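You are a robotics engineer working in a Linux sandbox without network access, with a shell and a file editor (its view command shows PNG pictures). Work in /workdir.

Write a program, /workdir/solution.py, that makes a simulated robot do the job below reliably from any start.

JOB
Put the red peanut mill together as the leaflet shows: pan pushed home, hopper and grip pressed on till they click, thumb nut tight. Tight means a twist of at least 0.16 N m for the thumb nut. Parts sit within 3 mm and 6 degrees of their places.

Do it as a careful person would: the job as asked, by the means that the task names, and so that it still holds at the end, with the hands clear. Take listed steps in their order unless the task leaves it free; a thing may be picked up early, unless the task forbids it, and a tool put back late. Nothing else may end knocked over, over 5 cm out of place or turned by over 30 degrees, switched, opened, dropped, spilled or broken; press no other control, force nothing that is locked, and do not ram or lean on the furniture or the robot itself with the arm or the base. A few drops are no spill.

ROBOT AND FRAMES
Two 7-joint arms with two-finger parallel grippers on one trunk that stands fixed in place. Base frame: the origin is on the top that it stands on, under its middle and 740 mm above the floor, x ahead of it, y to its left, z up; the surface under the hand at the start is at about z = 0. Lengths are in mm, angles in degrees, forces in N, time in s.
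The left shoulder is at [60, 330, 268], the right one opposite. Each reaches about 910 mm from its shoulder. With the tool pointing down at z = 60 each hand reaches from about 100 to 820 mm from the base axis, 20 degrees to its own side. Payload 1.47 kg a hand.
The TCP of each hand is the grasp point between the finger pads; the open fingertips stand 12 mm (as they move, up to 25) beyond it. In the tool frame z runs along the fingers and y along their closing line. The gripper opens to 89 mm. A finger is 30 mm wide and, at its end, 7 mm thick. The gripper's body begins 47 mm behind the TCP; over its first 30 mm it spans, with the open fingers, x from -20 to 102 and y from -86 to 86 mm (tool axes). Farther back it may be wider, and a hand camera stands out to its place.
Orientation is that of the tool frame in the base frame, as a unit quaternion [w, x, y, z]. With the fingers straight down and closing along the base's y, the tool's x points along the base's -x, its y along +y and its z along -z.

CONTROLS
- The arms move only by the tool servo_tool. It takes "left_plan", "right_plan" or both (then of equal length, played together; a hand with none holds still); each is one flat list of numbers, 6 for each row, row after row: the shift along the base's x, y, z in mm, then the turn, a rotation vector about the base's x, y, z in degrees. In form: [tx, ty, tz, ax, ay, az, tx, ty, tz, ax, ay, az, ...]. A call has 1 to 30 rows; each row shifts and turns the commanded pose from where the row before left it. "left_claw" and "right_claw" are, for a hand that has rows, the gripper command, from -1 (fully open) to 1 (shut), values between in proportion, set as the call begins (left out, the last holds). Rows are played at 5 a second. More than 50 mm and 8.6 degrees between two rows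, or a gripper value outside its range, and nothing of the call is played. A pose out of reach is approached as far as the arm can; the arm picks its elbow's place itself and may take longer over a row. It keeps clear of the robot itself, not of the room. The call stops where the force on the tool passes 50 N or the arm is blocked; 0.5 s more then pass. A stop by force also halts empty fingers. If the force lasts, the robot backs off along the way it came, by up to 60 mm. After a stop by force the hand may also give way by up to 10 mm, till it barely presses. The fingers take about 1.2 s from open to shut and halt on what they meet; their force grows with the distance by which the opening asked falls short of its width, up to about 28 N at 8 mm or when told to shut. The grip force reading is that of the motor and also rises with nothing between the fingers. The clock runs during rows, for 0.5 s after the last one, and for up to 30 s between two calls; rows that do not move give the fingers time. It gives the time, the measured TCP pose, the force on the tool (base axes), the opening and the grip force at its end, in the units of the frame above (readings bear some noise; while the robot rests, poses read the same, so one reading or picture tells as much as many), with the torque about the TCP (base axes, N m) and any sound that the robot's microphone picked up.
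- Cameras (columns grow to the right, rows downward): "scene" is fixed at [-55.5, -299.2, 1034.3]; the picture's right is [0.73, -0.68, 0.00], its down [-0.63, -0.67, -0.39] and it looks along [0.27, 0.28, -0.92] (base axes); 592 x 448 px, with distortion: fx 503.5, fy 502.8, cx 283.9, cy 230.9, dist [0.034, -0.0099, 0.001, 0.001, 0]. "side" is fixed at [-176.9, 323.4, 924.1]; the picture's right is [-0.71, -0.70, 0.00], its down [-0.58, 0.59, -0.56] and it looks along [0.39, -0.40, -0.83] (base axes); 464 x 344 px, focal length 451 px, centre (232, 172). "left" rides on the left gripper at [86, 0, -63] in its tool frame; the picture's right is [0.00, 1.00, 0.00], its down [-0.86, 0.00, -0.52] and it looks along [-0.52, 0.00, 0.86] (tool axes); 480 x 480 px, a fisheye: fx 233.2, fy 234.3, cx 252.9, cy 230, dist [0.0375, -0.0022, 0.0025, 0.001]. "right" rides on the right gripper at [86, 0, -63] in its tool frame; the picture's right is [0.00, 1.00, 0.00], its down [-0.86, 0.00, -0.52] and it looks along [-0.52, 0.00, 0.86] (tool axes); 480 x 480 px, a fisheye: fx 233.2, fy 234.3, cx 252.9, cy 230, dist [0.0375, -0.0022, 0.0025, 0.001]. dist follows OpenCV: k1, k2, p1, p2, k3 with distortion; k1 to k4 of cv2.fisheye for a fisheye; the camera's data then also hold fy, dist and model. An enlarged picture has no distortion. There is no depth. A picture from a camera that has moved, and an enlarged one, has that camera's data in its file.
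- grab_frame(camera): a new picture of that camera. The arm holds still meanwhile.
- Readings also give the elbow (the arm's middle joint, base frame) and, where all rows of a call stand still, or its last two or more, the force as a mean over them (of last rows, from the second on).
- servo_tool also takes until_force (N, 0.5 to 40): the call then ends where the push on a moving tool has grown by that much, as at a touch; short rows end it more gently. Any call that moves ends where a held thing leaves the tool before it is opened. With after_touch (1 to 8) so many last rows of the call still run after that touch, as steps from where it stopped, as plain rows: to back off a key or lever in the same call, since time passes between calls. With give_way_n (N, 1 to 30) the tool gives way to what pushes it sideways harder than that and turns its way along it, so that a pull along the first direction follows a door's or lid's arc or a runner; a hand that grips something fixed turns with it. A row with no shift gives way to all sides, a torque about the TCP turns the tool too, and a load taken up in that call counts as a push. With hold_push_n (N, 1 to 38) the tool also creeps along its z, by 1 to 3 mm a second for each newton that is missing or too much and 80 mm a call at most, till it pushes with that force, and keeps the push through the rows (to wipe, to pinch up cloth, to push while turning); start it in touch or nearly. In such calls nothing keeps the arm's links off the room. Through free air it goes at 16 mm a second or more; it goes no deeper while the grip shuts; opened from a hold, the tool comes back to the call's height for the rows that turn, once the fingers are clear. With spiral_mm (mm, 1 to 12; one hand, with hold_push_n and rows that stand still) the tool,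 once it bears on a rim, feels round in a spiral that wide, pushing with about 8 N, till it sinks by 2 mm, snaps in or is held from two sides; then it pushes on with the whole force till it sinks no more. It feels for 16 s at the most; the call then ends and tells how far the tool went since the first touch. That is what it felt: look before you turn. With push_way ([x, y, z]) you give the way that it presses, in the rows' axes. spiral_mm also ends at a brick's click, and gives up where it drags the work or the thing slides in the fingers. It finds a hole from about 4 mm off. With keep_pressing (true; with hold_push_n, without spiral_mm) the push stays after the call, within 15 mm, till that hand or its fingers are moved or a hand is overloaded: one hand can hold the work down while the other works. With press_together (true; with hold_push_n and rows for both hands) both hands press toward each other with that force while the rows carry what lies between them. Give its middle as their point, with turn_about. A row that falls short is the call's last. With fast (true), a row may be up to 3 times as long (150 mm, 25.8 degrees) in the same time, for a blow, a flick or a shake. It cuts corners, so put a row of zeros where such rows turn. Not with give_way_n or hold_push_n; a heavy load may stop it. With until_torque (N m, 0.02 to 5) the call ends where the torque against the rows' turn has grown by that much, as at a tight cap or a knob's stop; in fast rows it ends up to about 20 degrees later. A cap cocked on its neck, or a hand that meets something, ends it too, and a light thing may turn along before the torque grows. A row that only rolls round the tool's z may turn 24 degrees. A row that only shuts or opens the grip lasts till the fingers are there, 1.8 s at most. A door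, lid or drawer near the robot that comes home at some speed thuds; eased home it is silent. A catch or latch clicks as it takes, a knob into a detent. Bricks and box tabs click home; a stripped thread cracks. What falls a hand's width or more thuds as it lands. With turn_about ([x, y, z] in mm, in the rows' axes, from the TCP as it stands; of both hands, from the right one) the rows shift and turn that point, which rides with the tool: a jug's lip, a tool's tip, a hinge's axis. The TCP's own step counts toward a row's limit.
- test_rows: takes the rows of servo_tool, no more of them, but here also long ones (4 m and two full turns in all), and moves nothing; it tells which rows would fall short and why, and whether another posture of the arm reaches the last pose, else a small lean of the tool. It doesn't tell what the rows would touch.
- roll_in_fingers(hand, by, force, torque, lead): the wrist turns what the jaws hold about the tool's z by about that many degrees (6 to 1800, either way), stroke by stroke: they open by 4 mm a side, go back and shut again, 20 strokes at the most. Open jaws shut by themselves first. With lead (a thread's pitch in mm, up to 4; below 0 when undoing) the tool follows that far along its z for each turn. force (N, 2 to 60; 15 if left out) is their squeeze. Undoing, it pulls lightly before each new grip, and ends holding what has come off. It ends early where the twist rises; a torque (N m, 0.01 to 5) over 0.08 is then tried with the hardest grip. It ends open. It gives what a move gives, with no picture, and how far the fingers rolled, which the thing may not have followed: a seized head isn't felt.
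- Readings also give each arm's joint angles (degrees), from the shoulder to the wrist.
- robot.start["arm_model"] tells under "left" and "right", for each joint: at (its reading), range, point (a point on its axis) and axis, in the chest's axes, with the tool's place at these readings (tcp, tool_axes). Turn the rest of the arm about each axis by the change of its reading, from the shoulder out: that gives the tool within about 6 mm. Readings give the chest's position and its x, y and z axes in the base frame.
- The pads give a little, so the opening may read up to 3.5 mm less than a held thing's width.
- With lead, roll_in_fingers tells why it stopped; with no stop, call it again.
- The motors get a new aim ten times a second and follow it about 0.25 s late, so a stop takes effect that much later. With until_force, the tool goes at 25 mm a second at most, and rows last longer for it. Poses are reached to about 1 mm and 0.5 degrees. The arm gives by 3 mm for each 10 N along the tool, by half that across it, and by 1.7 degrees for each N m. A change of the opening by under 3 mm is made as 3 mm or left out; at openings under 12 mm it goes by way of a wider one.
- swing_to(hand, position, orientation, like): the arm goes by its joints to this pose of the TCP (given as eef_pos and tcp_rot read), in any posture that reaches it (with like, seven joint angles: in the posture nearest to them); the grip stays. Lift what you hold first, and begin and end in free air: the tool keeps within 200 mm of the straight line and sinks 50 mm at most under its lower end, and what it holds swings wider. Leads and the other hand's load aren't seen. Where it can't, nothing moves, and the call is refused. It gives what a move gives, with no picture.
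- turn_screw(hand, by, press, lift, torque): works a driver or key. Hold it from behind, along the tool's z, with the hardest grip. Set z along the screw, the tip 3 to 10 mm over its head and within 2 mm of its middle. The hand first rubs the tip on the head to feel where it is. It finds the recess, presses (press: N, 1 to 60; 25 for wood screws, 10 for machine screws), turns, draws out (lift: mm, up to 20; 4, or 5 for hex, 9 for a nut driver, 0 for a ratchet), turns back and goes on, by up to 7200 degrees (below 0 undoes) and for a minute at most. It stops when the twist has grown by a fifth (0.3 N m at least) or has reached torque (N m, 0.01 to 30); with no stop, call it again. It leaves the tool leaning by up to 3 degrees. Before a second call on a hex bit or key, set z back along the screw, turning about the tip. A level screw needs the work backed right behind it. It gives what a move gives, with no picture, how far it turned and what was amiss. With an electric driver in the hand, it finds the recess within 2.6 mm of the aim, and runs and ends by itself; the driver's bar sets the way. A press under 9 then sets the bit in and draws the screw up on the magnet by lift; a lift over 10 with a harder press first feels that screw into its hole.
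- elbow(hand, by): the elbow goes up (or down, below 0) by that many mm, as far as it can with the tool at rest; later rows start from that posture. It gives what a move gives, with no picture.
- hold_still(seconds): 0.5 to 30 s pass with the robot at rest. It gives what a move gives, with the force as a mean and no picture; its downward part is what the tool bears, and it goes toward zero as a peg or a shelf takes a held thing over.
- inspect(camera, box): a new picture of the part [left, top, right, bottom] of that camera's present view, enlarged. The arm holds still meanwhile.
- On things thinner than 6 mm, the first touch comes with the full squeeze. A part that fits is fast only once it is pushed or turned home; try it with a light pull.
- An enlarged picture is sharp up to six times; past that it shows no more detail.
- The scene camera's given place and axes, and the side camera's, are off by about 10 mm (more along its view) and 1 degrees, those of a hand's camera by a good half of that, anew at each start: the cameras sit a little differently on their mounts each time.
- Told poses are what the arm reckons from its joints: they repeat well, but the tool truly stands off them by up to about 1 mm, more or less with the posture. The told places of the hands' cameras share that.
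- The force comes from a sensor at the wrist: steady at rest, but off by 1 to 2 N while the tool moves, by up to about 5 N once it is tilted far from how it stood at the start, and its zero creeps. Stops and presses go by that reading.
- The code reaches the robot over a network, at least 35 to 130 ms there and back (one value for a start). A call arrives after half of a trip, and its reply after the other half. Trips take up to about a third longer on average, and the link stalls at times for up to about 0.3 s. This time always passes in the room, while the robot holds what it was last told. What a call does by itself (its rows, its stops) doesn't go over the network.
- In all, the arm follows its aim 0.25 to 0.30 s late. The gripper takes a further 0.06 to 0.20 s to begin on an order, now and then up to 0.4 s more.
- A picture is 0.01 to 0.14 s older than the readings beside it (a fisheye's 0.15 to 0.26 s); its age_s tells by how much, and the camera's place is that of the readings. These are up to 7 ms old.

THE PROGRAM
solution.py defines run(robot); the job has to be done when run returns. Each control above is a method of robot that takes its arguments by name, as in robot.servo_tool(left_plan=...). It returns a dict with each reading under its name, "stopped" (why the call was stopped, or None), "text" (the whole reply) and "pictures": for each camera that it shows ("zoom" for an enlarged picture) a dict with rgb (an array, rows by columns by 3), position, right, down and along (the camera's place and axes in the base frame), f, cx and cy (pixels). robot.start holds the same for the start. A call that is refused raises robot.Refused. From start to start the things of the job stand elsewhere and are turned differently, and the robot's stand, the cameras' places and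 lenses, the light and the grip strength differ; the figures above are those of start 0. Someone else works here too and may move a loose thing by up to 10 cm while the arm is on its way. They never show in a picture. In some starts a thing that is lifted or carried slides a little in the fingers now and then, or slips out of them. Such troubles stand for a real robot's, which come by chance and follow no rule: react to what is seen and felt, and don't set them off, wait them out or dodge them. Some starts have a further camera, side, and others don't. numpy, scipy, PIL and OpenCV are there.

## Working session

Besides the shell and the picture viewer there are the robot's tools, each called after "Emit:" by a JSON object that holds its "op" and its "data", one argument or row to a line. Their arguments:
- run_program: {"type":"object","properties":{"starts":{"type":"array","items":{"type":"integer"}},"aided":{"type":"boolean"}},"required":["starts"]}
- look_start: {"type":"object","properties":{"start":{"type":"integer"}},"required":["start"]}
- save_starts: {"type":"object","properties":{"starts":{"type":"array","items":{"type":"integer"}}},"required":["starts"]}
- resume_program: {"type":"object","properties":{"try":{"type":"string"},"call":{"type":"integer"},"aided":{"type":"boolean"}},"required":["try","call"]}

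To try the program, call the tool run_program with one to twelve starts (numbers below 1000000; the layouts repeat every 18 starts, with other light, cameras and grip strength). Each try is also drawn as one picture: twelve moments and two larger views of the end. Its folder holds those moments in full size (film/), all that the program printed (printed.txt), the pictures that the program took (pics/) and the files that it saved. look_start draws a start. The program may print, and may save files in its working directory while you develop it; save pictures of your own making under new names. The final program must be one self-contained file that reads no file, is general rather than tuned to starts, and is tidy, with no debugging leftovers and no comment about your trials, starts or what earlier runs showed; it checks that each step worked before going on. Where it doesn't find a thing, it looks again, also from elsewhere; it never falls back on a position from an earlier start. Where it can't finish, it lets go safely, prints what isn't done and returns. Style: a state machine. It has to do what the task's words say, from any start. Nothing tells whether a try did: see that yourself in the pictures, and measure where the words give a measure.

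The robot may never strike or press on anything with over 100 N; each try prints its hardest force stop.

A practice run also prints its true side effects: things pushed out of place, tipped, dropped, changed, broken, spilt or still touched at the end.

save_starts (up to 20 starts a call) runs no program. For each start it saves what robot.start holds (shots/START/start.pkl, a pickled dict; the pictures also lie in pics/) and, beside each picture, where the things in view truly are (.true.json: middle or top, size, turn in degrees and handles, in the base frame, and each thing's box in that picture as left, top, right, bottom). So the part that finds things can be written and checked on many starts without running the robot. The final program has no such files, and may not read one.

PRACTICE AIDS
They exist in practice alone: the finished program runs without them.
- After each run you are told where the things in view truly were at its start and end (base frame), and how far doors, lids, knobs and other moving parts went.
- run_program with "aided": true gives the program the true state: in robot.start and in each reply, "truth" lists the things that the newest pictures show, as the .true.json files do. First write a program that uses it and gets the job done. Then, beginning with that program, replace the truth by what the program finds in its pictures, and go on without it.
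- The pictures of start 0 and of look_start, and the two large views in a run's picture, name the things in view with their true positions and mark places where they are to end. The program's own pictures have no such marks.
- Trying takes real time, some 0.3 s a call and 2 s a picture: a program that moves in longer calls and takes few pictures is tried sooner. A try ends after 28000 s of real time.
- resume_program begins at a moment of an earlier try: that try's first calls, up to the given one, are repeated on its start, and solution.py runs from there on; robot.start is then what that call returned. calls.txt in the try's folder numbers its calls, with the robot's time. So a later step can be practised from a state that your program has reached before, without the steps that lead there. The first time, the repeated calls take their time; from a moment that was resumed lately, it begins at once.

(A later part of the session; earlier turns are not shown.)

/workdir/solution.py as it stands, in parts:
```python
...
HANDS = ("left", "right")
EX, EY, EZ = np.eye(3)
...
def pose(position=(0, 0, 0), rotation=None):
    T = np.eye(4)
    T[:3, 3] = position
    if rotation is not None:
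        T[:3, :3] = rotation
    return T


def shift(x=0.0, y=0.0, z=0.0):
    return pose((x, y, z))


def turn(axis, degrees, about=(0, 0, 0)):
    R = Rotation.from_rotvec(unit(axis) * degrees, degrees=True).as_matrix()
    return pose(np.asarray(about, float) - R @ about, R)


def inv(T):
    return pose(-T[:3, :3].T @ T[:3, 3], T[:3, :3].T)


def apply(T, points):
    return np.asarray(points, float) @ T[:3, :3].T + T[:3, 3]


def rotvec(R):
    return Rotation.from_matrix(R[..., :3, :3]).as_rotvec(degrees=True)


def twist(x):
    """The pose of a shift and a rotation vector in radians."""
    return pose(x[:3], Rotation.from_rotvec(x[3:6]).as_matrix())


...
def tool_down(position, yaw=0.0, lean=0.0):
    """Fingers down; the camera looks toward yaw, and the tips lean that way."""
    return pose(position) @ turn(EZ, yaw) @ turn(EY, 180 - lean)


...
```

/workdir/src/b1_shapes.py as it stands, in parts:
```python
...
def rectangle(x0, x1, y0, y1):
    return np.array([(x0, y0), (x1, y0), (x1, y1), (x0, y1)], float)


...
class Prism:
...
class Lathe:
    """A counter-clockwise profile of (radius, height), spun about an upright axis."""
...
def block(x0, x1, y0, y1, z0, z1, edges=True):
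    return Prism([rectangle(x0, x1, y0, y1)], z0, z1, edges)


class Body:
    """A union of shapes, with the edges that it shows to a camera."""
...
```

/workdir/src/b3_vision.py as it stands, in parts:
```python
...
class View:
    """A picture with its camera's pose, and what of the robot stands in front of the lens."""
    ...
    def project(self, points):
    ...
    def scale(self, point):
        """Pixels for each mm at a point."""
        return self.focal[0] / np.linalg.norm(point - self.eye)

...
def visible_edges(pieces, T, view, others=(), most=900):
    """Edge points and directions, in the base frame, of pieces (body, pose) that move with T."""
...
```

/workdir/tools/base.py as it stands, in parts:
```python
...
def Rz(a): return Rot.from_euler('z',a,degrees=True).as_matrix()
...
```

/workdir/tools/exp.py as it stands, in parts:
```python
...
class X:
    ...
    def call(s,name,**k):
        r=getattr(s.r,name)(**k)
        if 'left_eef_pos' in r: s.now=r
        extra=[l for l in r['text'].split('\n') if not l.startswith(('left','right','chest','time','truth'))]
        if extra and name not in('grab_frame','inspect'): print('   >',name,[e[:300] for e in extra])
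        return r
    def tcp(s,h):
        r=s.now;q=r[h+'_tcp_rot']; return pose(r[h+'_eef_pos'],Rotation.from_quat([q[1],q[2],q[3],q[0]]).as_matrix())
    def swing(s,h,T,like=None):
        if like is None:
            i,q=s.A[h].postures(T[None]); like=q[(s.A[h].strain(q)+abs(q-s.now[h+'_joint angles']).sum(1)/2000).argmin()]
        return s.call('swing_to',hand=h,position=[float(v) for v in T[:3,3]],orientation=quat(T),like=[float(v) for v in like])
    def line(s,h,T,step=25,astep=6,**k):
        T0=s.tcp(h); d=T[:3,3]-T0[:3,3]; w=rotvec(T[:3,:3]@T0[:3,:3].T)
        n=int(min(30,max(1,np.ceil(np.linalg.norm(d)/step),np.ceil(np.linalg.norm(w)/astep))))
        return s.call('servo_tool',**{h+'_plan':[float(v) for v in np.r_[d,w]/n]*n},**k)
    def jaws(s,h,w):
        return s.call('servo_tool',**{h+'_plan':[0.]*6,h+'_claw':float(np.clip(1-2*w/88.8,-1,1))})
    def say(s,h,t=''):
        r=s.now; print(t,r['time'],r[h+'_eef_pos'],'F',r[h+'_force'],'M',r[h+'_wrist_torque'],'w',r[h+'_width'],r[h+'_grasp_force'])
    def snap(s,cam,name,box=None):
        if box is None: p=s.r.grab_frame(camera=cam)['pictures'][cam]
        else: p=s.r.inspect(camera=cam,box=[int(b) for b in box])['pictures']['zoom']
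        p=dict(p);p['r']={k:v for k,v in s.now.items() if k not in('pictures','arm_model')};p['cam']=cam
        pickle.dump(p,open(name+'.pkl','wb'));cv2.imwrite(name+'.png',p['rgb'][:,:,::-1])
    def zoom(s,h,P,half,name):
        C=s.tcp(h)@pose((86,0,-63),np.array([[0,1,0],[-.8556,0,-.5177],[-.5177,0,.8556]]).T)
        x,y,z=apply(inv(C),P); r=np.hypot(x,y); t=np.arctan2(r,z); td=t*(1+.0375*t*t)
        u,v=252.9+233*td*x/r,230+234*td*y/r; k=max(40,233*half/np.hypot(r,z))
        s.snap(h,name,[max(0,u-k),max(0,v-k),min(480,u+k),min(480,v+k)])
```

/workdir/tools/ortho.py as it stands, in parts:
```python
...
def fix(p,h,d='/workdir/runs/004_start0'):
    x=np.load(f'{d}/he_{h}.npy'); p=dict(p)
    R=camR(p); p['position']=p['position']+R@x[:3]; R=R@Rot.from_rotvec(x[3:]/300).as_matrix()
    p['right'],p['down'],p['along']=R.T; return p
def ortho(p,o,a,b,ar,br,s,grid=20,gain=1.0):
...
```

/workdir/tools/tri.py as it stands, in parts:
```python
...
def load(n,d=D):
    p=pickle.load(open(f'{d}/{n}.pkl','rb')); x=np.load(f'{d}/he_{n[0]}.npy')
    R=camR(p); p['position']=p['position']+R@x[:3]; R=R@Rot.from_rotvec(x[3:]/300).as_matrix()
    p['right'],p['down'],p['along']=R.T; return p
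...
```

View /workdir/view/a.png

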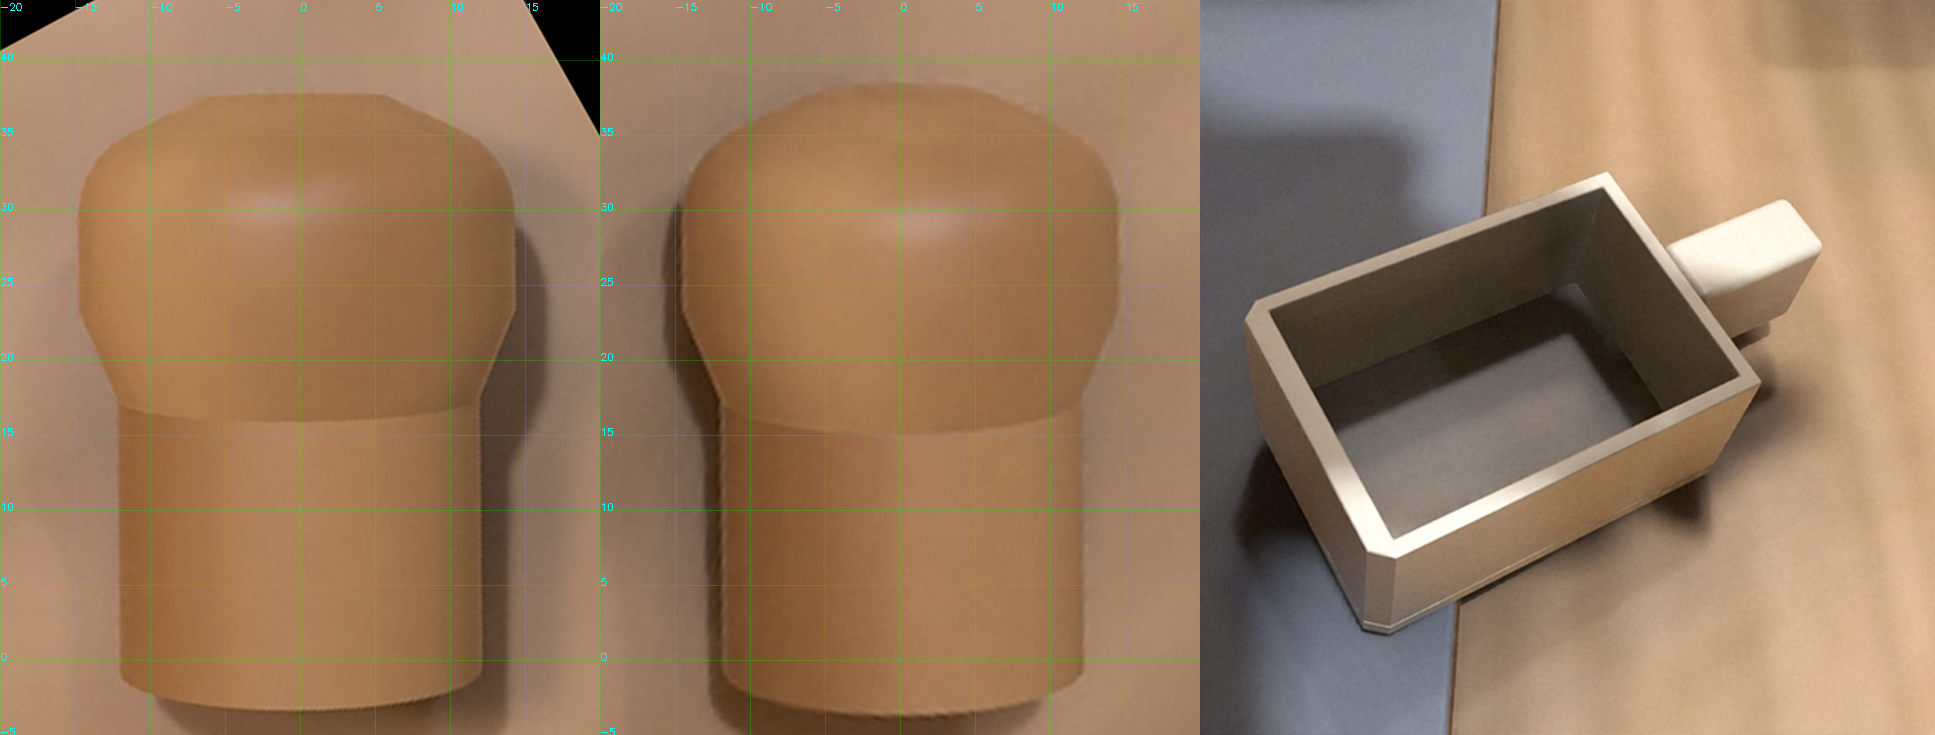

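```bash
cd /workdir; cat > tools/t2.py <<'E'
import sys;sys.path.insert(0,'tools')
from ortho import *
R=Rz(-91.3);o=np.array([294.3,-21.3,0])
ims=[]
p=fix(pickle.load(open(f'runs/004_start0/r_crank0.pkl','rb')),'r');ims.append(ortho(p,o+[0,0,16],R[:,0],R[:,1],(100,200),(10,100),5,10))
p=fix(pickle.load(open(f'runs/004_start0/r_auger3.pkl','rb')),'r');ims.append(ortho(p,o+[0,0,8],R[:,0],R[:,1],(180,280),(-110,-20),5,10))
p=pickle.load(open(f'runs/005_start0/g0.pkl','rb'));p=fix(p,'l');ims.append(ortho(p,[0,-340,0],[1,0,0],[0,0,1],(400,700),(-20,300),1.4,20))
p=pickle.load(open(f'runs/005_start0/gf0.pkl','rb'));p=fix(p,'l');ims.append(ortho(p,[0,80,0],[1,0,0],[0,0,1],(420,760),(-20,300),1.4,20));ims.append(ortho(p,[0,0,0],[1,0,0],[0,0,1],(-60,140),(-20,620),.7,40))
H=max(i.shape[0] for i in ims)
cv2.imwrite('view/a.png',np.hstack([np.pad(i,((0,H-i.shape[0]),(0,0),(0,0))) for i in ims]))
E
python3 tools/t2.py
```

```text
(no output)
```

View /workdir/view/a.png

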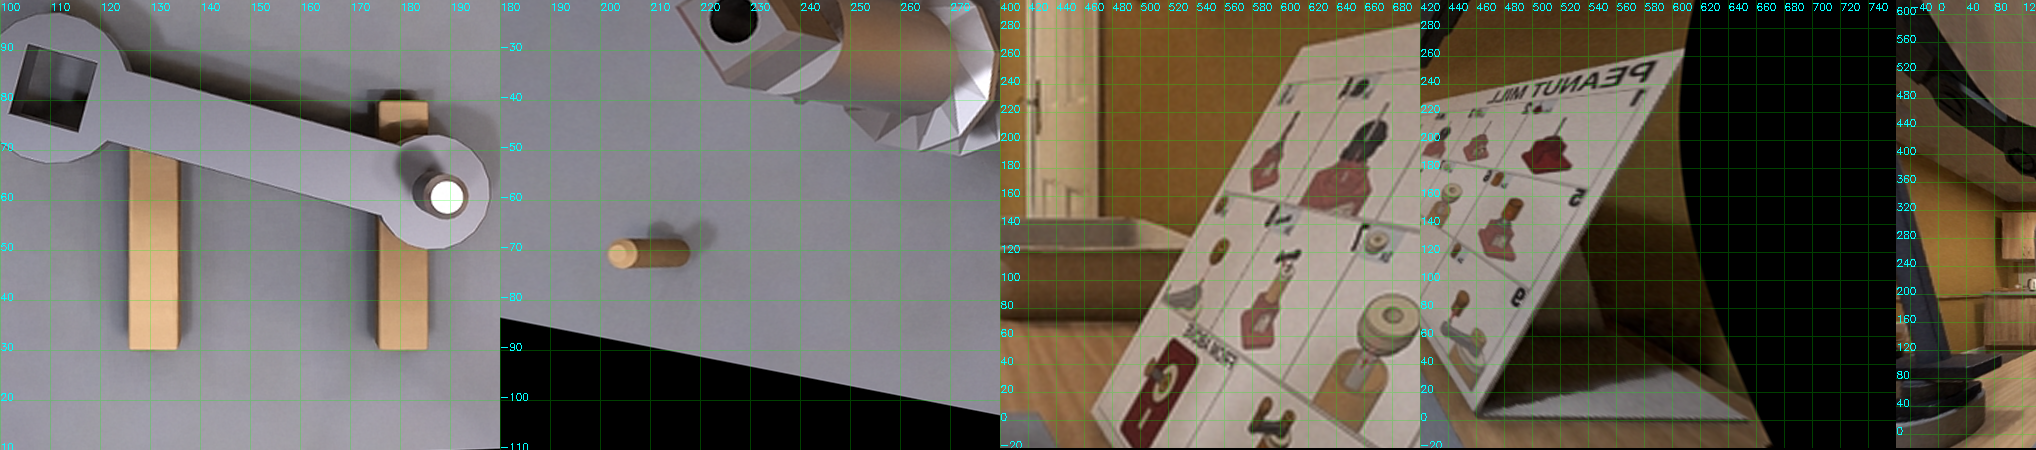

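```bash
cd /workdir; cat > src/b2_models.py <<'E'

# ---------------------------------------------------------------- the mill, its parts and its surroundings
# A part's origin is on its underside, on its axis. The mill's front is its -y.

BOARD_TOP = 8.0
ROD_TOP = 164.5
CRANK_THROW = 75.0


def mill_body():
    plate = np.vstack([arc(14, a, a + 90, c) for a, c in
                       ((0, (48, 41)), (90, (-48, 41)), (180, (-48, -81)), (270, (48, -81)))])
    wall = np.array([(27.3, 36), (27.3, -33), (30.3, -40), (39, -40), (39, 43)])
    outlets = [arc(4.5, centre=c, count=20) for c in arc(14.5, count=4)]
    socket = np.vstack([arc(33, 10.1, 169.9, count=20), arc(26.1, 167.2, 12.8, count=20)])
    return Body([Prism([plate], 0, 10), Prism([np.vstack([wall, wall[::-1] * (-1, 1)])], 10, 54),
                 Prism([rectangle(-39, 39, -40, 43)] + outlets, 54, 62),
                 Prism([socket], 62, 74), Prism([-socket], 62, 74),
                 Lathe([(0, 62), (3, 62), (3, ROD_TOP - 1), (2, ROD_TOP), (0, ROD_TOP)])], 2.5)


def pan_body():
    outer = [(-26, 0), (26, 0), (26, 72), (23, 75), (-23, 75), (-26, 72)]
    return Body([Prism([outer, rectangle(-23.1, 23.1, 3, 71)], 4, 36), Prism([outer], 0, 4),
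                 block(-7, 7, -30, 0, 9, 35)], 2.0)


def auger_body():
    bore = arc(3.3, count=20)
    return Body([Lathe([(3.3, 0), (16.2, 0), (17.2, 1), (17.2, 4), (9.4, 24), (9.4, 82), (3.3, 82)]),
                 Prism([rectangle(-6.5, 6.5, -6.5, 6.5), bore], 82, 90.3),
                 Prism([rectangle(-5.3, 5.3, -5.3, 5.3), bore], 89, 91.5),
                 Lathe([(4, 28), (15.3, 28), (15.3, 55), (4, 55)], edges=False)])


def crank_body():
    outline = np.vstack([arc(14.5, 28.9, 331.1, count=30), arc(11, -140.5, 140.5, (CRANK_THROW, 0), count=28)])
    return Body([Prism([outline, rectangle(-6.8, 6.8, -6.8, 6.8)], 0, 10),
                 Lathe([(0, 10), (4, 10), (4, 24.8), (2.8, 26), (0, 26)], (CRANK_THROW, 0))])


BODIES = {
    "mill": mill_body(),
    "pan": pan_body(),
    "burr": Body([Lathe([(18, 0), (24.5, 0), (25.5, 1), (25.5, 22.8), (24.3, 24), (21.4, 24)]),
                  block(24, 33.6, -5, 5, 0, 11.2), block(-33.6, -24, -5, 5, 0, 11.2)]),
    "auger": auger_body(),
    "hopper": Body([Lathe([(25.9, 0), (29.5, 0), (29.5, 56), (25.9, 56)])], 2.0),
    "cover": Body([Lathe([(10, 0), (24.4, 0), (25.4, 1), (25.4, 7), (29.5, 7), (29.5, 16.5), (28, 18), (10, 18)])]),
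    "crank": crank_body(),
    "nut": Body([Lathe([(3.3, 0), (9, 0), (9, 4), (13.4, 4), (13.4, 15), (3.3, 15)])], 1.0),
    "grip": Body([Lathe([(0, 17), (4.3, 17), (4.3, 0), (12, 0), (12, 18), (14.5, 24), (14.5, 30.5), (13.6, 33.2),
                         (12, 35.2), (9.6, 36.6), (6, 38), (0, 38)])], 1.0),
    "board": Body([block(-310, 310, -140, 140, 0, BOARD_TOP)], 12.0),
    "fittings": Body([block(125, 135, 30, 80, BOARD_TOP, 16), block(175, 185, 30, 80, BOARD_TOP, 16),
                      Lathe([(0, BOARD_TOP), (2.8, BOARD_TOP), (2.8, 24), (0, 24)], (215, -70))]),
}

# Where each part belongs, in the mill's frame.
SEATS = {"mill": shift(), "pan": shift(0, -39, 10), "burr": shift(z=62), "auger": shift(z=62), "hopper": shift(z=74),
         "cover": shift(z=123), "crank": shift(z=144), "nut": shift(z=154), "grip": shift(CRANK_THROW, 0, 154)}


# ---------------------------------------------------------------- the gripper, in the tool's frame

FULL_OPENING = 88.8
FINGER = Body([block(-15.5, 15.5, 0.3, 7.5, -38, 0.3, False), block(-12, 12, 6, 13, -50, -7, False),
               block(-15, 15, 3, 45, -85, -38, False)])
PALM = Body([block(-26, 33, -56, 56, -150, -44, False)])


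def fingertip(opening):
    """How far the fingertips stand beyond the TCP."""
    return float(np.sqrt(54.7 ** 2 - (opening / 2 - 9.4) ** 2) - 30)


def gripper_screens(tool, opening):
    finger = shift(0, opening / 2, fingertip(opening))
    return [(FINGER, tool @ finger), (FINGER, tool @ turn(EZ, 180) @ finger), (PALM, tool)]

E
cat >> tools/exp.py <<'E'
I4=np.eye(4)
def told(p):
    u,_,v=np.linalg.svd(np.c_[p['right'],p['down'],p['along']]); return pose(p['position'],u@v)
def look(x,h,P,half,name):
    x.zoom(h,P,half,name); p=pickle.load(open(name+'.pkl','rb')); e=np.load(f'/workdir/runs/004_start0/he_{h[0]}.npy')
    return View(p,told(p)@twist(np.r_[e[:3],e[3:]/300]),gripper_screens(x.tcp(h),x.now[h+'_width']))
def save(view,L,name):
    im=cv2.resize(view.rgb[:,:,::-1],None,fx=1.5,fy=1.5,interpolation=cv2.INTER_CUBIC)
    for pieces,T,others in L:
        rows=visible_edges(pieces,T,view,others)
        for u,v in (view.project(rows[:,:3])+.5)*1.5-.5: cv2.circle(im,(int(u*16),int(v*16)),12,(0,255,0),-1,cv2.LINE_AA,4)
    cv2.imwrite(name+'.png',im)
def side(x,name,P,half=100):
    c=x.r.start['pictures'].get('side') or pickle.load(open('/workdir/shots/0/start.pkl','rb'))['pictures']['side']
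    v=View(c,told(c)); u,w=v.project(np.array(P))[0];k=half*v.scale(np.array(P)); x.snap('side',name,[u-k*1.35,w-k,u+k*1.35,w+k])
def grasp(at,w,az,lean=0,back=0):
    "tool pose in the part frame: pad tip centre at `at`"
    return tool_down(at,az,lean)@shift(back,0,-fingertip(w))
E
cat src/a*.py src/b*.py src/c*.py tools/exp.py > solution.py; cat >> solution.py <<'E'
def run(robot):
    np.set_printoptions(precision=2,suppress=True)
    x=X(robot)
    park={'left':tool_down((280,400,280),90),'right':tool_down((280,-400,280),-90)}
    for h in HANDS: x.swing(h,park[h])
    M=pose((264.35,-20.6,8))@turn(EZ,-91.3); done=['mill']
    jobs=[('pan','left',pose((124.2,154.5,0.3))@twist(np.r_[0,0,0,np.radians([4.76,-9.36,-58.99])]),12+2,grasp((0,-18,14),14,90),0),
      ('burr','right',pose((91.4,-144.6,0))@turn(EZ,-47.4),51,grasp((0,0,17),51,180,35,4),0),
      ('auger','right',pose((250.3,-306.6,8))@turn(EZ,121.8),19,grasp((0,0,60),19,90),0),
      ('hopper','left',pose((228.9,262.7,8)),59,grasp((0,0,34),59,90),0),
      ('cover','left',pose((377.8,222.7,8)),59,grasp((0,0,8),59,90),0),
      ('crank','right',pose((373.2,-136.1,16))@turn(EZ,-106.5),29,grasp((0,0,1.5),29,0),0),
      ('nut','left',pose((380,115,8)),27,grasp((0,0,4),27,90),0)]
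    for n,h,T,w,G,spin in jobs:
        b=BODIES[n]; A=T@G; up=shift(z=190-A[2,3])@A
        x.swing(h,up); x.jaws(h,min(88,w+20)); x.line(h,A@shift(z=-35)); x.line(h,A,until_force=8); x.say(h,n+' at')
        x.jaws(h,0); x.say(h,'shut'); x.line(h,up); x.say(h,'lifted')
        S=M@SEATS[n]; way=M[:3,1] if n=='pan' else -EZ
        back={'pan':84,'burr':112,'auger':112,'hopper':100,'cover':52,'crank':30,'nut':20}[n]
        pre=pose(-way*back+(0,0,6 if n=='pan' else 0))@S
        x.line(h,shift(z=110)@up); x.swing(h,shift(z=300-(pre@G)[2,3])@pre@G); x.line(h,pre@G); x.call('hold_still',seconds=0.5)
        def measure(G,tag):
            held=x.tcp(h)@inv(G); v=look(x,h,apply(held,b.centre),b.radius*1.1+8,n+'_hand'+tag)
            F=Fit([(b,I4)],held,[v],(2,2,2,3,3,3)); G2=inv(F.pose)@x.tcp(h); d=G@inv(G2)
            print(' in hand',round(F.score,2),d[:3,3],rotvec(d)); save(v,[([(b,I4)],F.pose,())],n+'_hand'+tag)
            v=look(x,h,apply(M,(0,0,90)),110,n+'_mill'+tag); pieces=[(BODIES[k],SEATS[k]) for k in done]
            Fm=Fit(pieces,M,[v],(1.5,1.5,1,.2,.2,1),[(b,F.pose)]); d=inv(M)@Fm.pose; print(' mill',round(Fm.score,2),d[:3,3],rotvec(d))
            save(v,[(pieces,Fm.pose,[(b,F.pose)])],n+'_mill'+tag)
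            return G2,Fm.pose
        G,M2=measure(G,''); S=M2@SEATS[n]
        if n=='pan':
            x.line(h,pose(-way*84+(0,0,2))@S@G); x.line(h,pose(-way*30+(0,0,2))@S@G,until_force=6); x.say(h,'half')
            for d in (10,3,0,-2): x.line(h,pose(-way*d+(0,0,1.5))@S@G,until_force=6); x.say(h,f'{d} {(inv(S)@x.tcp(h)@inv(G))[:3,3]}')
        else:
            x.line(h,pose(-way*(back-3))@S@G)
            for d in {'burr':(16,6,0,-2),'auger':(95,30,6,0,-2),'hopper':(16,8,4,0,-2),'cover':(10,4,0,-2),'crank':(12,5,0,-2),'nut':(12,9)}[n]:
                r=x.line(h,pose(-way*d)@S@G,until_force=6); x.say(h,f'{d} {(inv(S)@x.tcp(h)@inv(G))[:3,3]}')
                if r['stopped']: break
            r=x.call('servo_tool',**{h+'_plan':[0.]*30},hold_push_n=25 if n=='hopper' else 10,spiral_mm=3,push_way=[0,0,-1]) if n!='nut' else 0
            x.say(h,f'spiral {(inv(S)@x.tcp(h)@inv(G))[:3,3]}')
        if n=='nut':
            for k in range(3):
                r=x.call('roll_in_fingers',hand=h,by=1800,lead=1.0,torque=0.25,force=20); x.say(h,f'roll {(inv(S)@x.tcp(h)@inv(G))[:3,3]}')
        x.jaws(h,min(88,w+16)); x.line(h,shift(z=300-x.tcp(h)[2,3])@x.tcp(h)); x.swing(h,tool_down(apply(M,(0,-90,230)),0)); x.call('hold_still',seconds=0.5)
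        v=look(x,h,apply(M,(0,0,100)),110,n+'_after'); pieces=[(BODIES[k],SEATS[k]) for k in done]
        Fm=Fit(pieces,M,[v],(1.5,1.5,1,.2,.2,1),[(b,S)]); F=Fit([(b,I4)],Fm.pose@SEATS[n],[v],(1,1,2,1,1,2),[(k,Fm.pose@a) for k,a in pieces]); d=inv(Fm.pose@SEATS[n])@F.pose
        print(' after',round(Fm.score,2),(inv(M)@Fm.pose)[:3,3],round(F.score,2),d[:3,3],rotvec(d)); done.append(n)
        save(v,[([(BODIES[k],SEATS[k]) for k in done],Fm.pose,())],n+'_after')
        x.swing(h,park[h])
E
```

```text
(no output)
```

Emit:
{"op": "run_program", "data": {
  "starts": [0]
}}

```text
start 0: the program crashed; ended at 39 s after 27 calls; force stops 0; side effects: none; picture: runs/007_start0/film.png
truly, at the start (base frame, mm): peanut mill middle [244.0, -20.0, 90.0], turned -91.0 degrees; catch pan middle [140.0, 167.0, 23.0], turned -60.0 degrees; ring burr middle [91.0, -144.0, 12.0], turned -47.0 degrees; auger middle [250.0, -306.0, 54.0], turned 122.0 degrees; hopper cover middle [378.0, 222.0, 17.0], turned 101.0 degrees; crank middle [363.0, -169.0, 29.0], turned -107.0 degrees; hopper middle [229.0, 263.0, 36.0], turned -175.0 degrees; thumb nut middle [380.0, 114.0, 16.0], turned 69.0 degrees; crank grip middle [356.0, -417.0, 14.0], turned -99.0 degrees; mill leaflet middle [558.0, -130.0, 133.0], turned -89.0 degrees; mill board middle [294.0, -21.0, 12.0], turned -91.0 degrees
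truly, at the end (base frame, mm): peanut mill middle [244.0, -20.0, 90.0], turned -91.0 degrees; catch pan middle [247.0, -20.0, 36.0], turned -92.0 degrees; ring burr middle [91.0, -144.0, 12.0], turned -47.0 degrees; auger middle [250.0, -306.0, 54.0], turned 122.0 degrees; hopper cover middle [378.0, 222.0, 17.0], turned 101.0 degrees; crank middle [363.0, -169.0, 29.0], turned -107.0 degrees; hopper middle [229.0, 263.0, 36.0], turned -175.0 degrees; thumb nut middle [380.0, 114.0, 16.0], turned 69.0 degrees; crank grip middle [356.0, -417.0, 14.0], turned -99.0 degrees; mill leaflet middle [558.0, -130.0, 133.0], turned -89.0 degrees
pan at 12.2 [103.3, 145.9, 36.6] F [0.0, 0.1, 0.4] M [-0.01, 0.01, 0.0] w 34.4 0.0
shut 13.6 [103.3, 145.9, 36.5] F [-0.2, 0.1, 0.3] M [-0.03, -0.01, -0.01] w 14.0 28.0
lifted 15.6 [101.2, 146.7, 189.4] F [-0.4, 0.2, -0.4] M [-0.04, -0.02, 0.0] w 14.0 28.3
 in hand 0.17 [0.16 0.17 2.21] [-1.75  0.64  0.2 ]
 mill 0.0 [0. 0. 0.] [0. 0. 0.]
half 26.8 [176.0, -18.2, 54.9] F [-0.5, 0.4, -0.6] M [-0.06, -0.05, 0.01] w 14.0 28.2
10 [  0.05 -10.15   2.27] 28.2 [195.9, -18.6, 56.1] F [-0.5, 0.3, -0.4] M [-0.05, -0.05, 0.0] w 14.0 28.1
3 [ 0.12 -2.95  1.88] 29.1 [203.1, -18.4, 55.7] F [-0.5, 0.1, -0.6] M [-0.02, -0.06, 0.0] w 14.0 27.9
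0 [-0.08 -0.02  1.03] 29.8 [206.1, -18.7, 54.9] F [-0.7, -0.1, -0.4] M [0.01, -0.09, 0.0] w 14.0 28.1
-2 [-0.06  0.54  1.45] 30.6 [206.8, -18.7, 55.4] F [-3.2, -0.2, -0.6] M [-0.03, 0.03, 0.03] w 14.0 28.1
 after 0.55 [ 0.16  0.15 -0.4 ] 0.66 [ 0.32 -0.61  1.98] [-1.89 -0.22 -0.05]
Traceback (most recent call last):
  File "solution.py", line 678, in run
    x.swing(h,up); x.jaws(h,min(88,w+20)); x.line(h,A@shift(z=-35)); x.line(h,A,until_force=8); x.say(h,n+' at')
    ~~~~~~~^^^^^^
  File "solution.py", line 626, in swing
    return s.call('swing_to',hand=h,position=[float(v) for v in T[:3,3]],orientation=quat(T),like=[float(v) for v in like])
           ~~~~~~^^^^^^^^^^^^^^^^^^^^^^^^^^^^^^^^^^^^^^^^^^^^^^^^^^^^^^^^^^^^^^^^^^^^^^^^^^^^^^^^^^^^^^^^^^^^^^^^^^^^^^^^^^
  File "solution.py", line 616, in call
    r=getattr(s.r,name)(**k)
Refused: it found no way there; nothing moved
```

```bash
cd /workdir; cut -c1-420 runs/007_start0/printed.txt | head -c 9000
```

```text
pan at 12.2 [103.3, 145.9, 36.6] F [0.0, 0.1, 0.4] M [-0.01, 0.01, 0.0] w 34.4 0.0
shut 13.6 [103.3, 145.9, 36.5] F [-0.2, 0.1, 0.3] M [-0.03, -0.01, -0.01] w 14.0 28.0
lifted 15.6 [101.2, 146.7, 189.4] F [-0.4, 0.2, -0.4] M [-0.04, -0.02, 0.0] w 14.0 28.3
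 in hand 0.17 [0.16 0.17 2.21] [-1.75  0.64  0.2 ]
 mill 0.0 [0. 0. 0.] [0. 0. 0.]
half 26.8 [176.0, -18.2, 54.9] F [-0.5, 0.4, -0.6] M [-0.06, -0.05, 0.01] w 14.0 28.2
10 [  0.05 -10.15   2.27] 28.2 [195.9, -18.6, 56.1] F [-0.5, 0.3, -0.4] M [-0.05, -0.05, 0.0] w 14.0 28.1
3 [ 0.12 -2.95  1.88] 29.1 [203.1, -18.4, 55.7] F [-0.5, 0.1, -0.6] M [-0.02, -0.06, 0.0] w 14.0 27.9
0 [-0.08 -0.02  1.03] 29.8 [206.1, -18.7, 54.9] F [-0.7, -0.1, -0.4] M [0.01, -0.09, 0.0] w 14.0 28.1
-2 [-0.06  0.54  1.45] 30.6 [206.8, -18.7, 55.4] F [-3.2, -0.2, -0.6] M [-0.03, 0.03, 0.03] w 14.0 28.1
 after 0.55 [ 0.16  0.15 -0.4 ] 0.66 [ 0.32 -0.61  1.98] [-1.89 -0.22 -0.05]
Traceback (most recent call last):
  File "solution.py", line 678, in run
    x.swing(h,up); x.jaws(h,min(88,w+20)); x.line(h,A@shift(z=-35)); x.line(h,A,until_force=8); x.say(h,n+' at')
    ~~~~~~~^^^^^^
  File "solution.py", line 626, in swing
    return s.call('swing_to',hand=h,position=[float(v) for v in T[:3,3]],orientation=quat(T),like=[float(v) for v in like])
           ~~~~~~^^^^^^^^^^^^^^^^^^^^^^^^^^^^^^^^^^^^^^^^^^^^^^^^^^^^^^^^^^^^^^^^^^^^^^^^^^^^^^^^^^^^^^^^^^^^^^^^^^^^^^^^^^
  File "solution.py", line 616, in call
    r=getattr(s.r,name)(**k)
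Refused: it found no way there; nothing moved
```

```bash
cd /workdir; ls; ls src tools runs; wc -l src/* tools/* solution.py
```

```text
pics
runs
shots
solution.py
src
start0
tools
view
runs:
002_start0
003_start0
004_start0
005_start0
006_start0
007_start0

src:
a_head.py
b1_shapes.py
b2_models.py
b3_vision.py
c_arm.py

tools:
ba.py
base.py
dev.py
exp.py
mont.py
ortho.py
sheet.py
t1.py
t2.py
t3.py
t4.py
tri.py
   92 src/a_head.py
  161 src/b1_shapes.py
   80 src/b2_models.py
  194 src/b3_vision.py
   77 src/c_arm.py
   40 tools/ba.py
   68 tools/base.py
   23 tools/dev.py
   58 tools/exp.py
   14 tools/mont.py
   25 tools/ortho.py
   18 tools/sheet.py
   18 tools/t1.py
   10 tools/t2.py
   17 tools/t3.py
   37 tools/t4.py
   35 tools/tri.py
  711 solution.py
 1678 total
```

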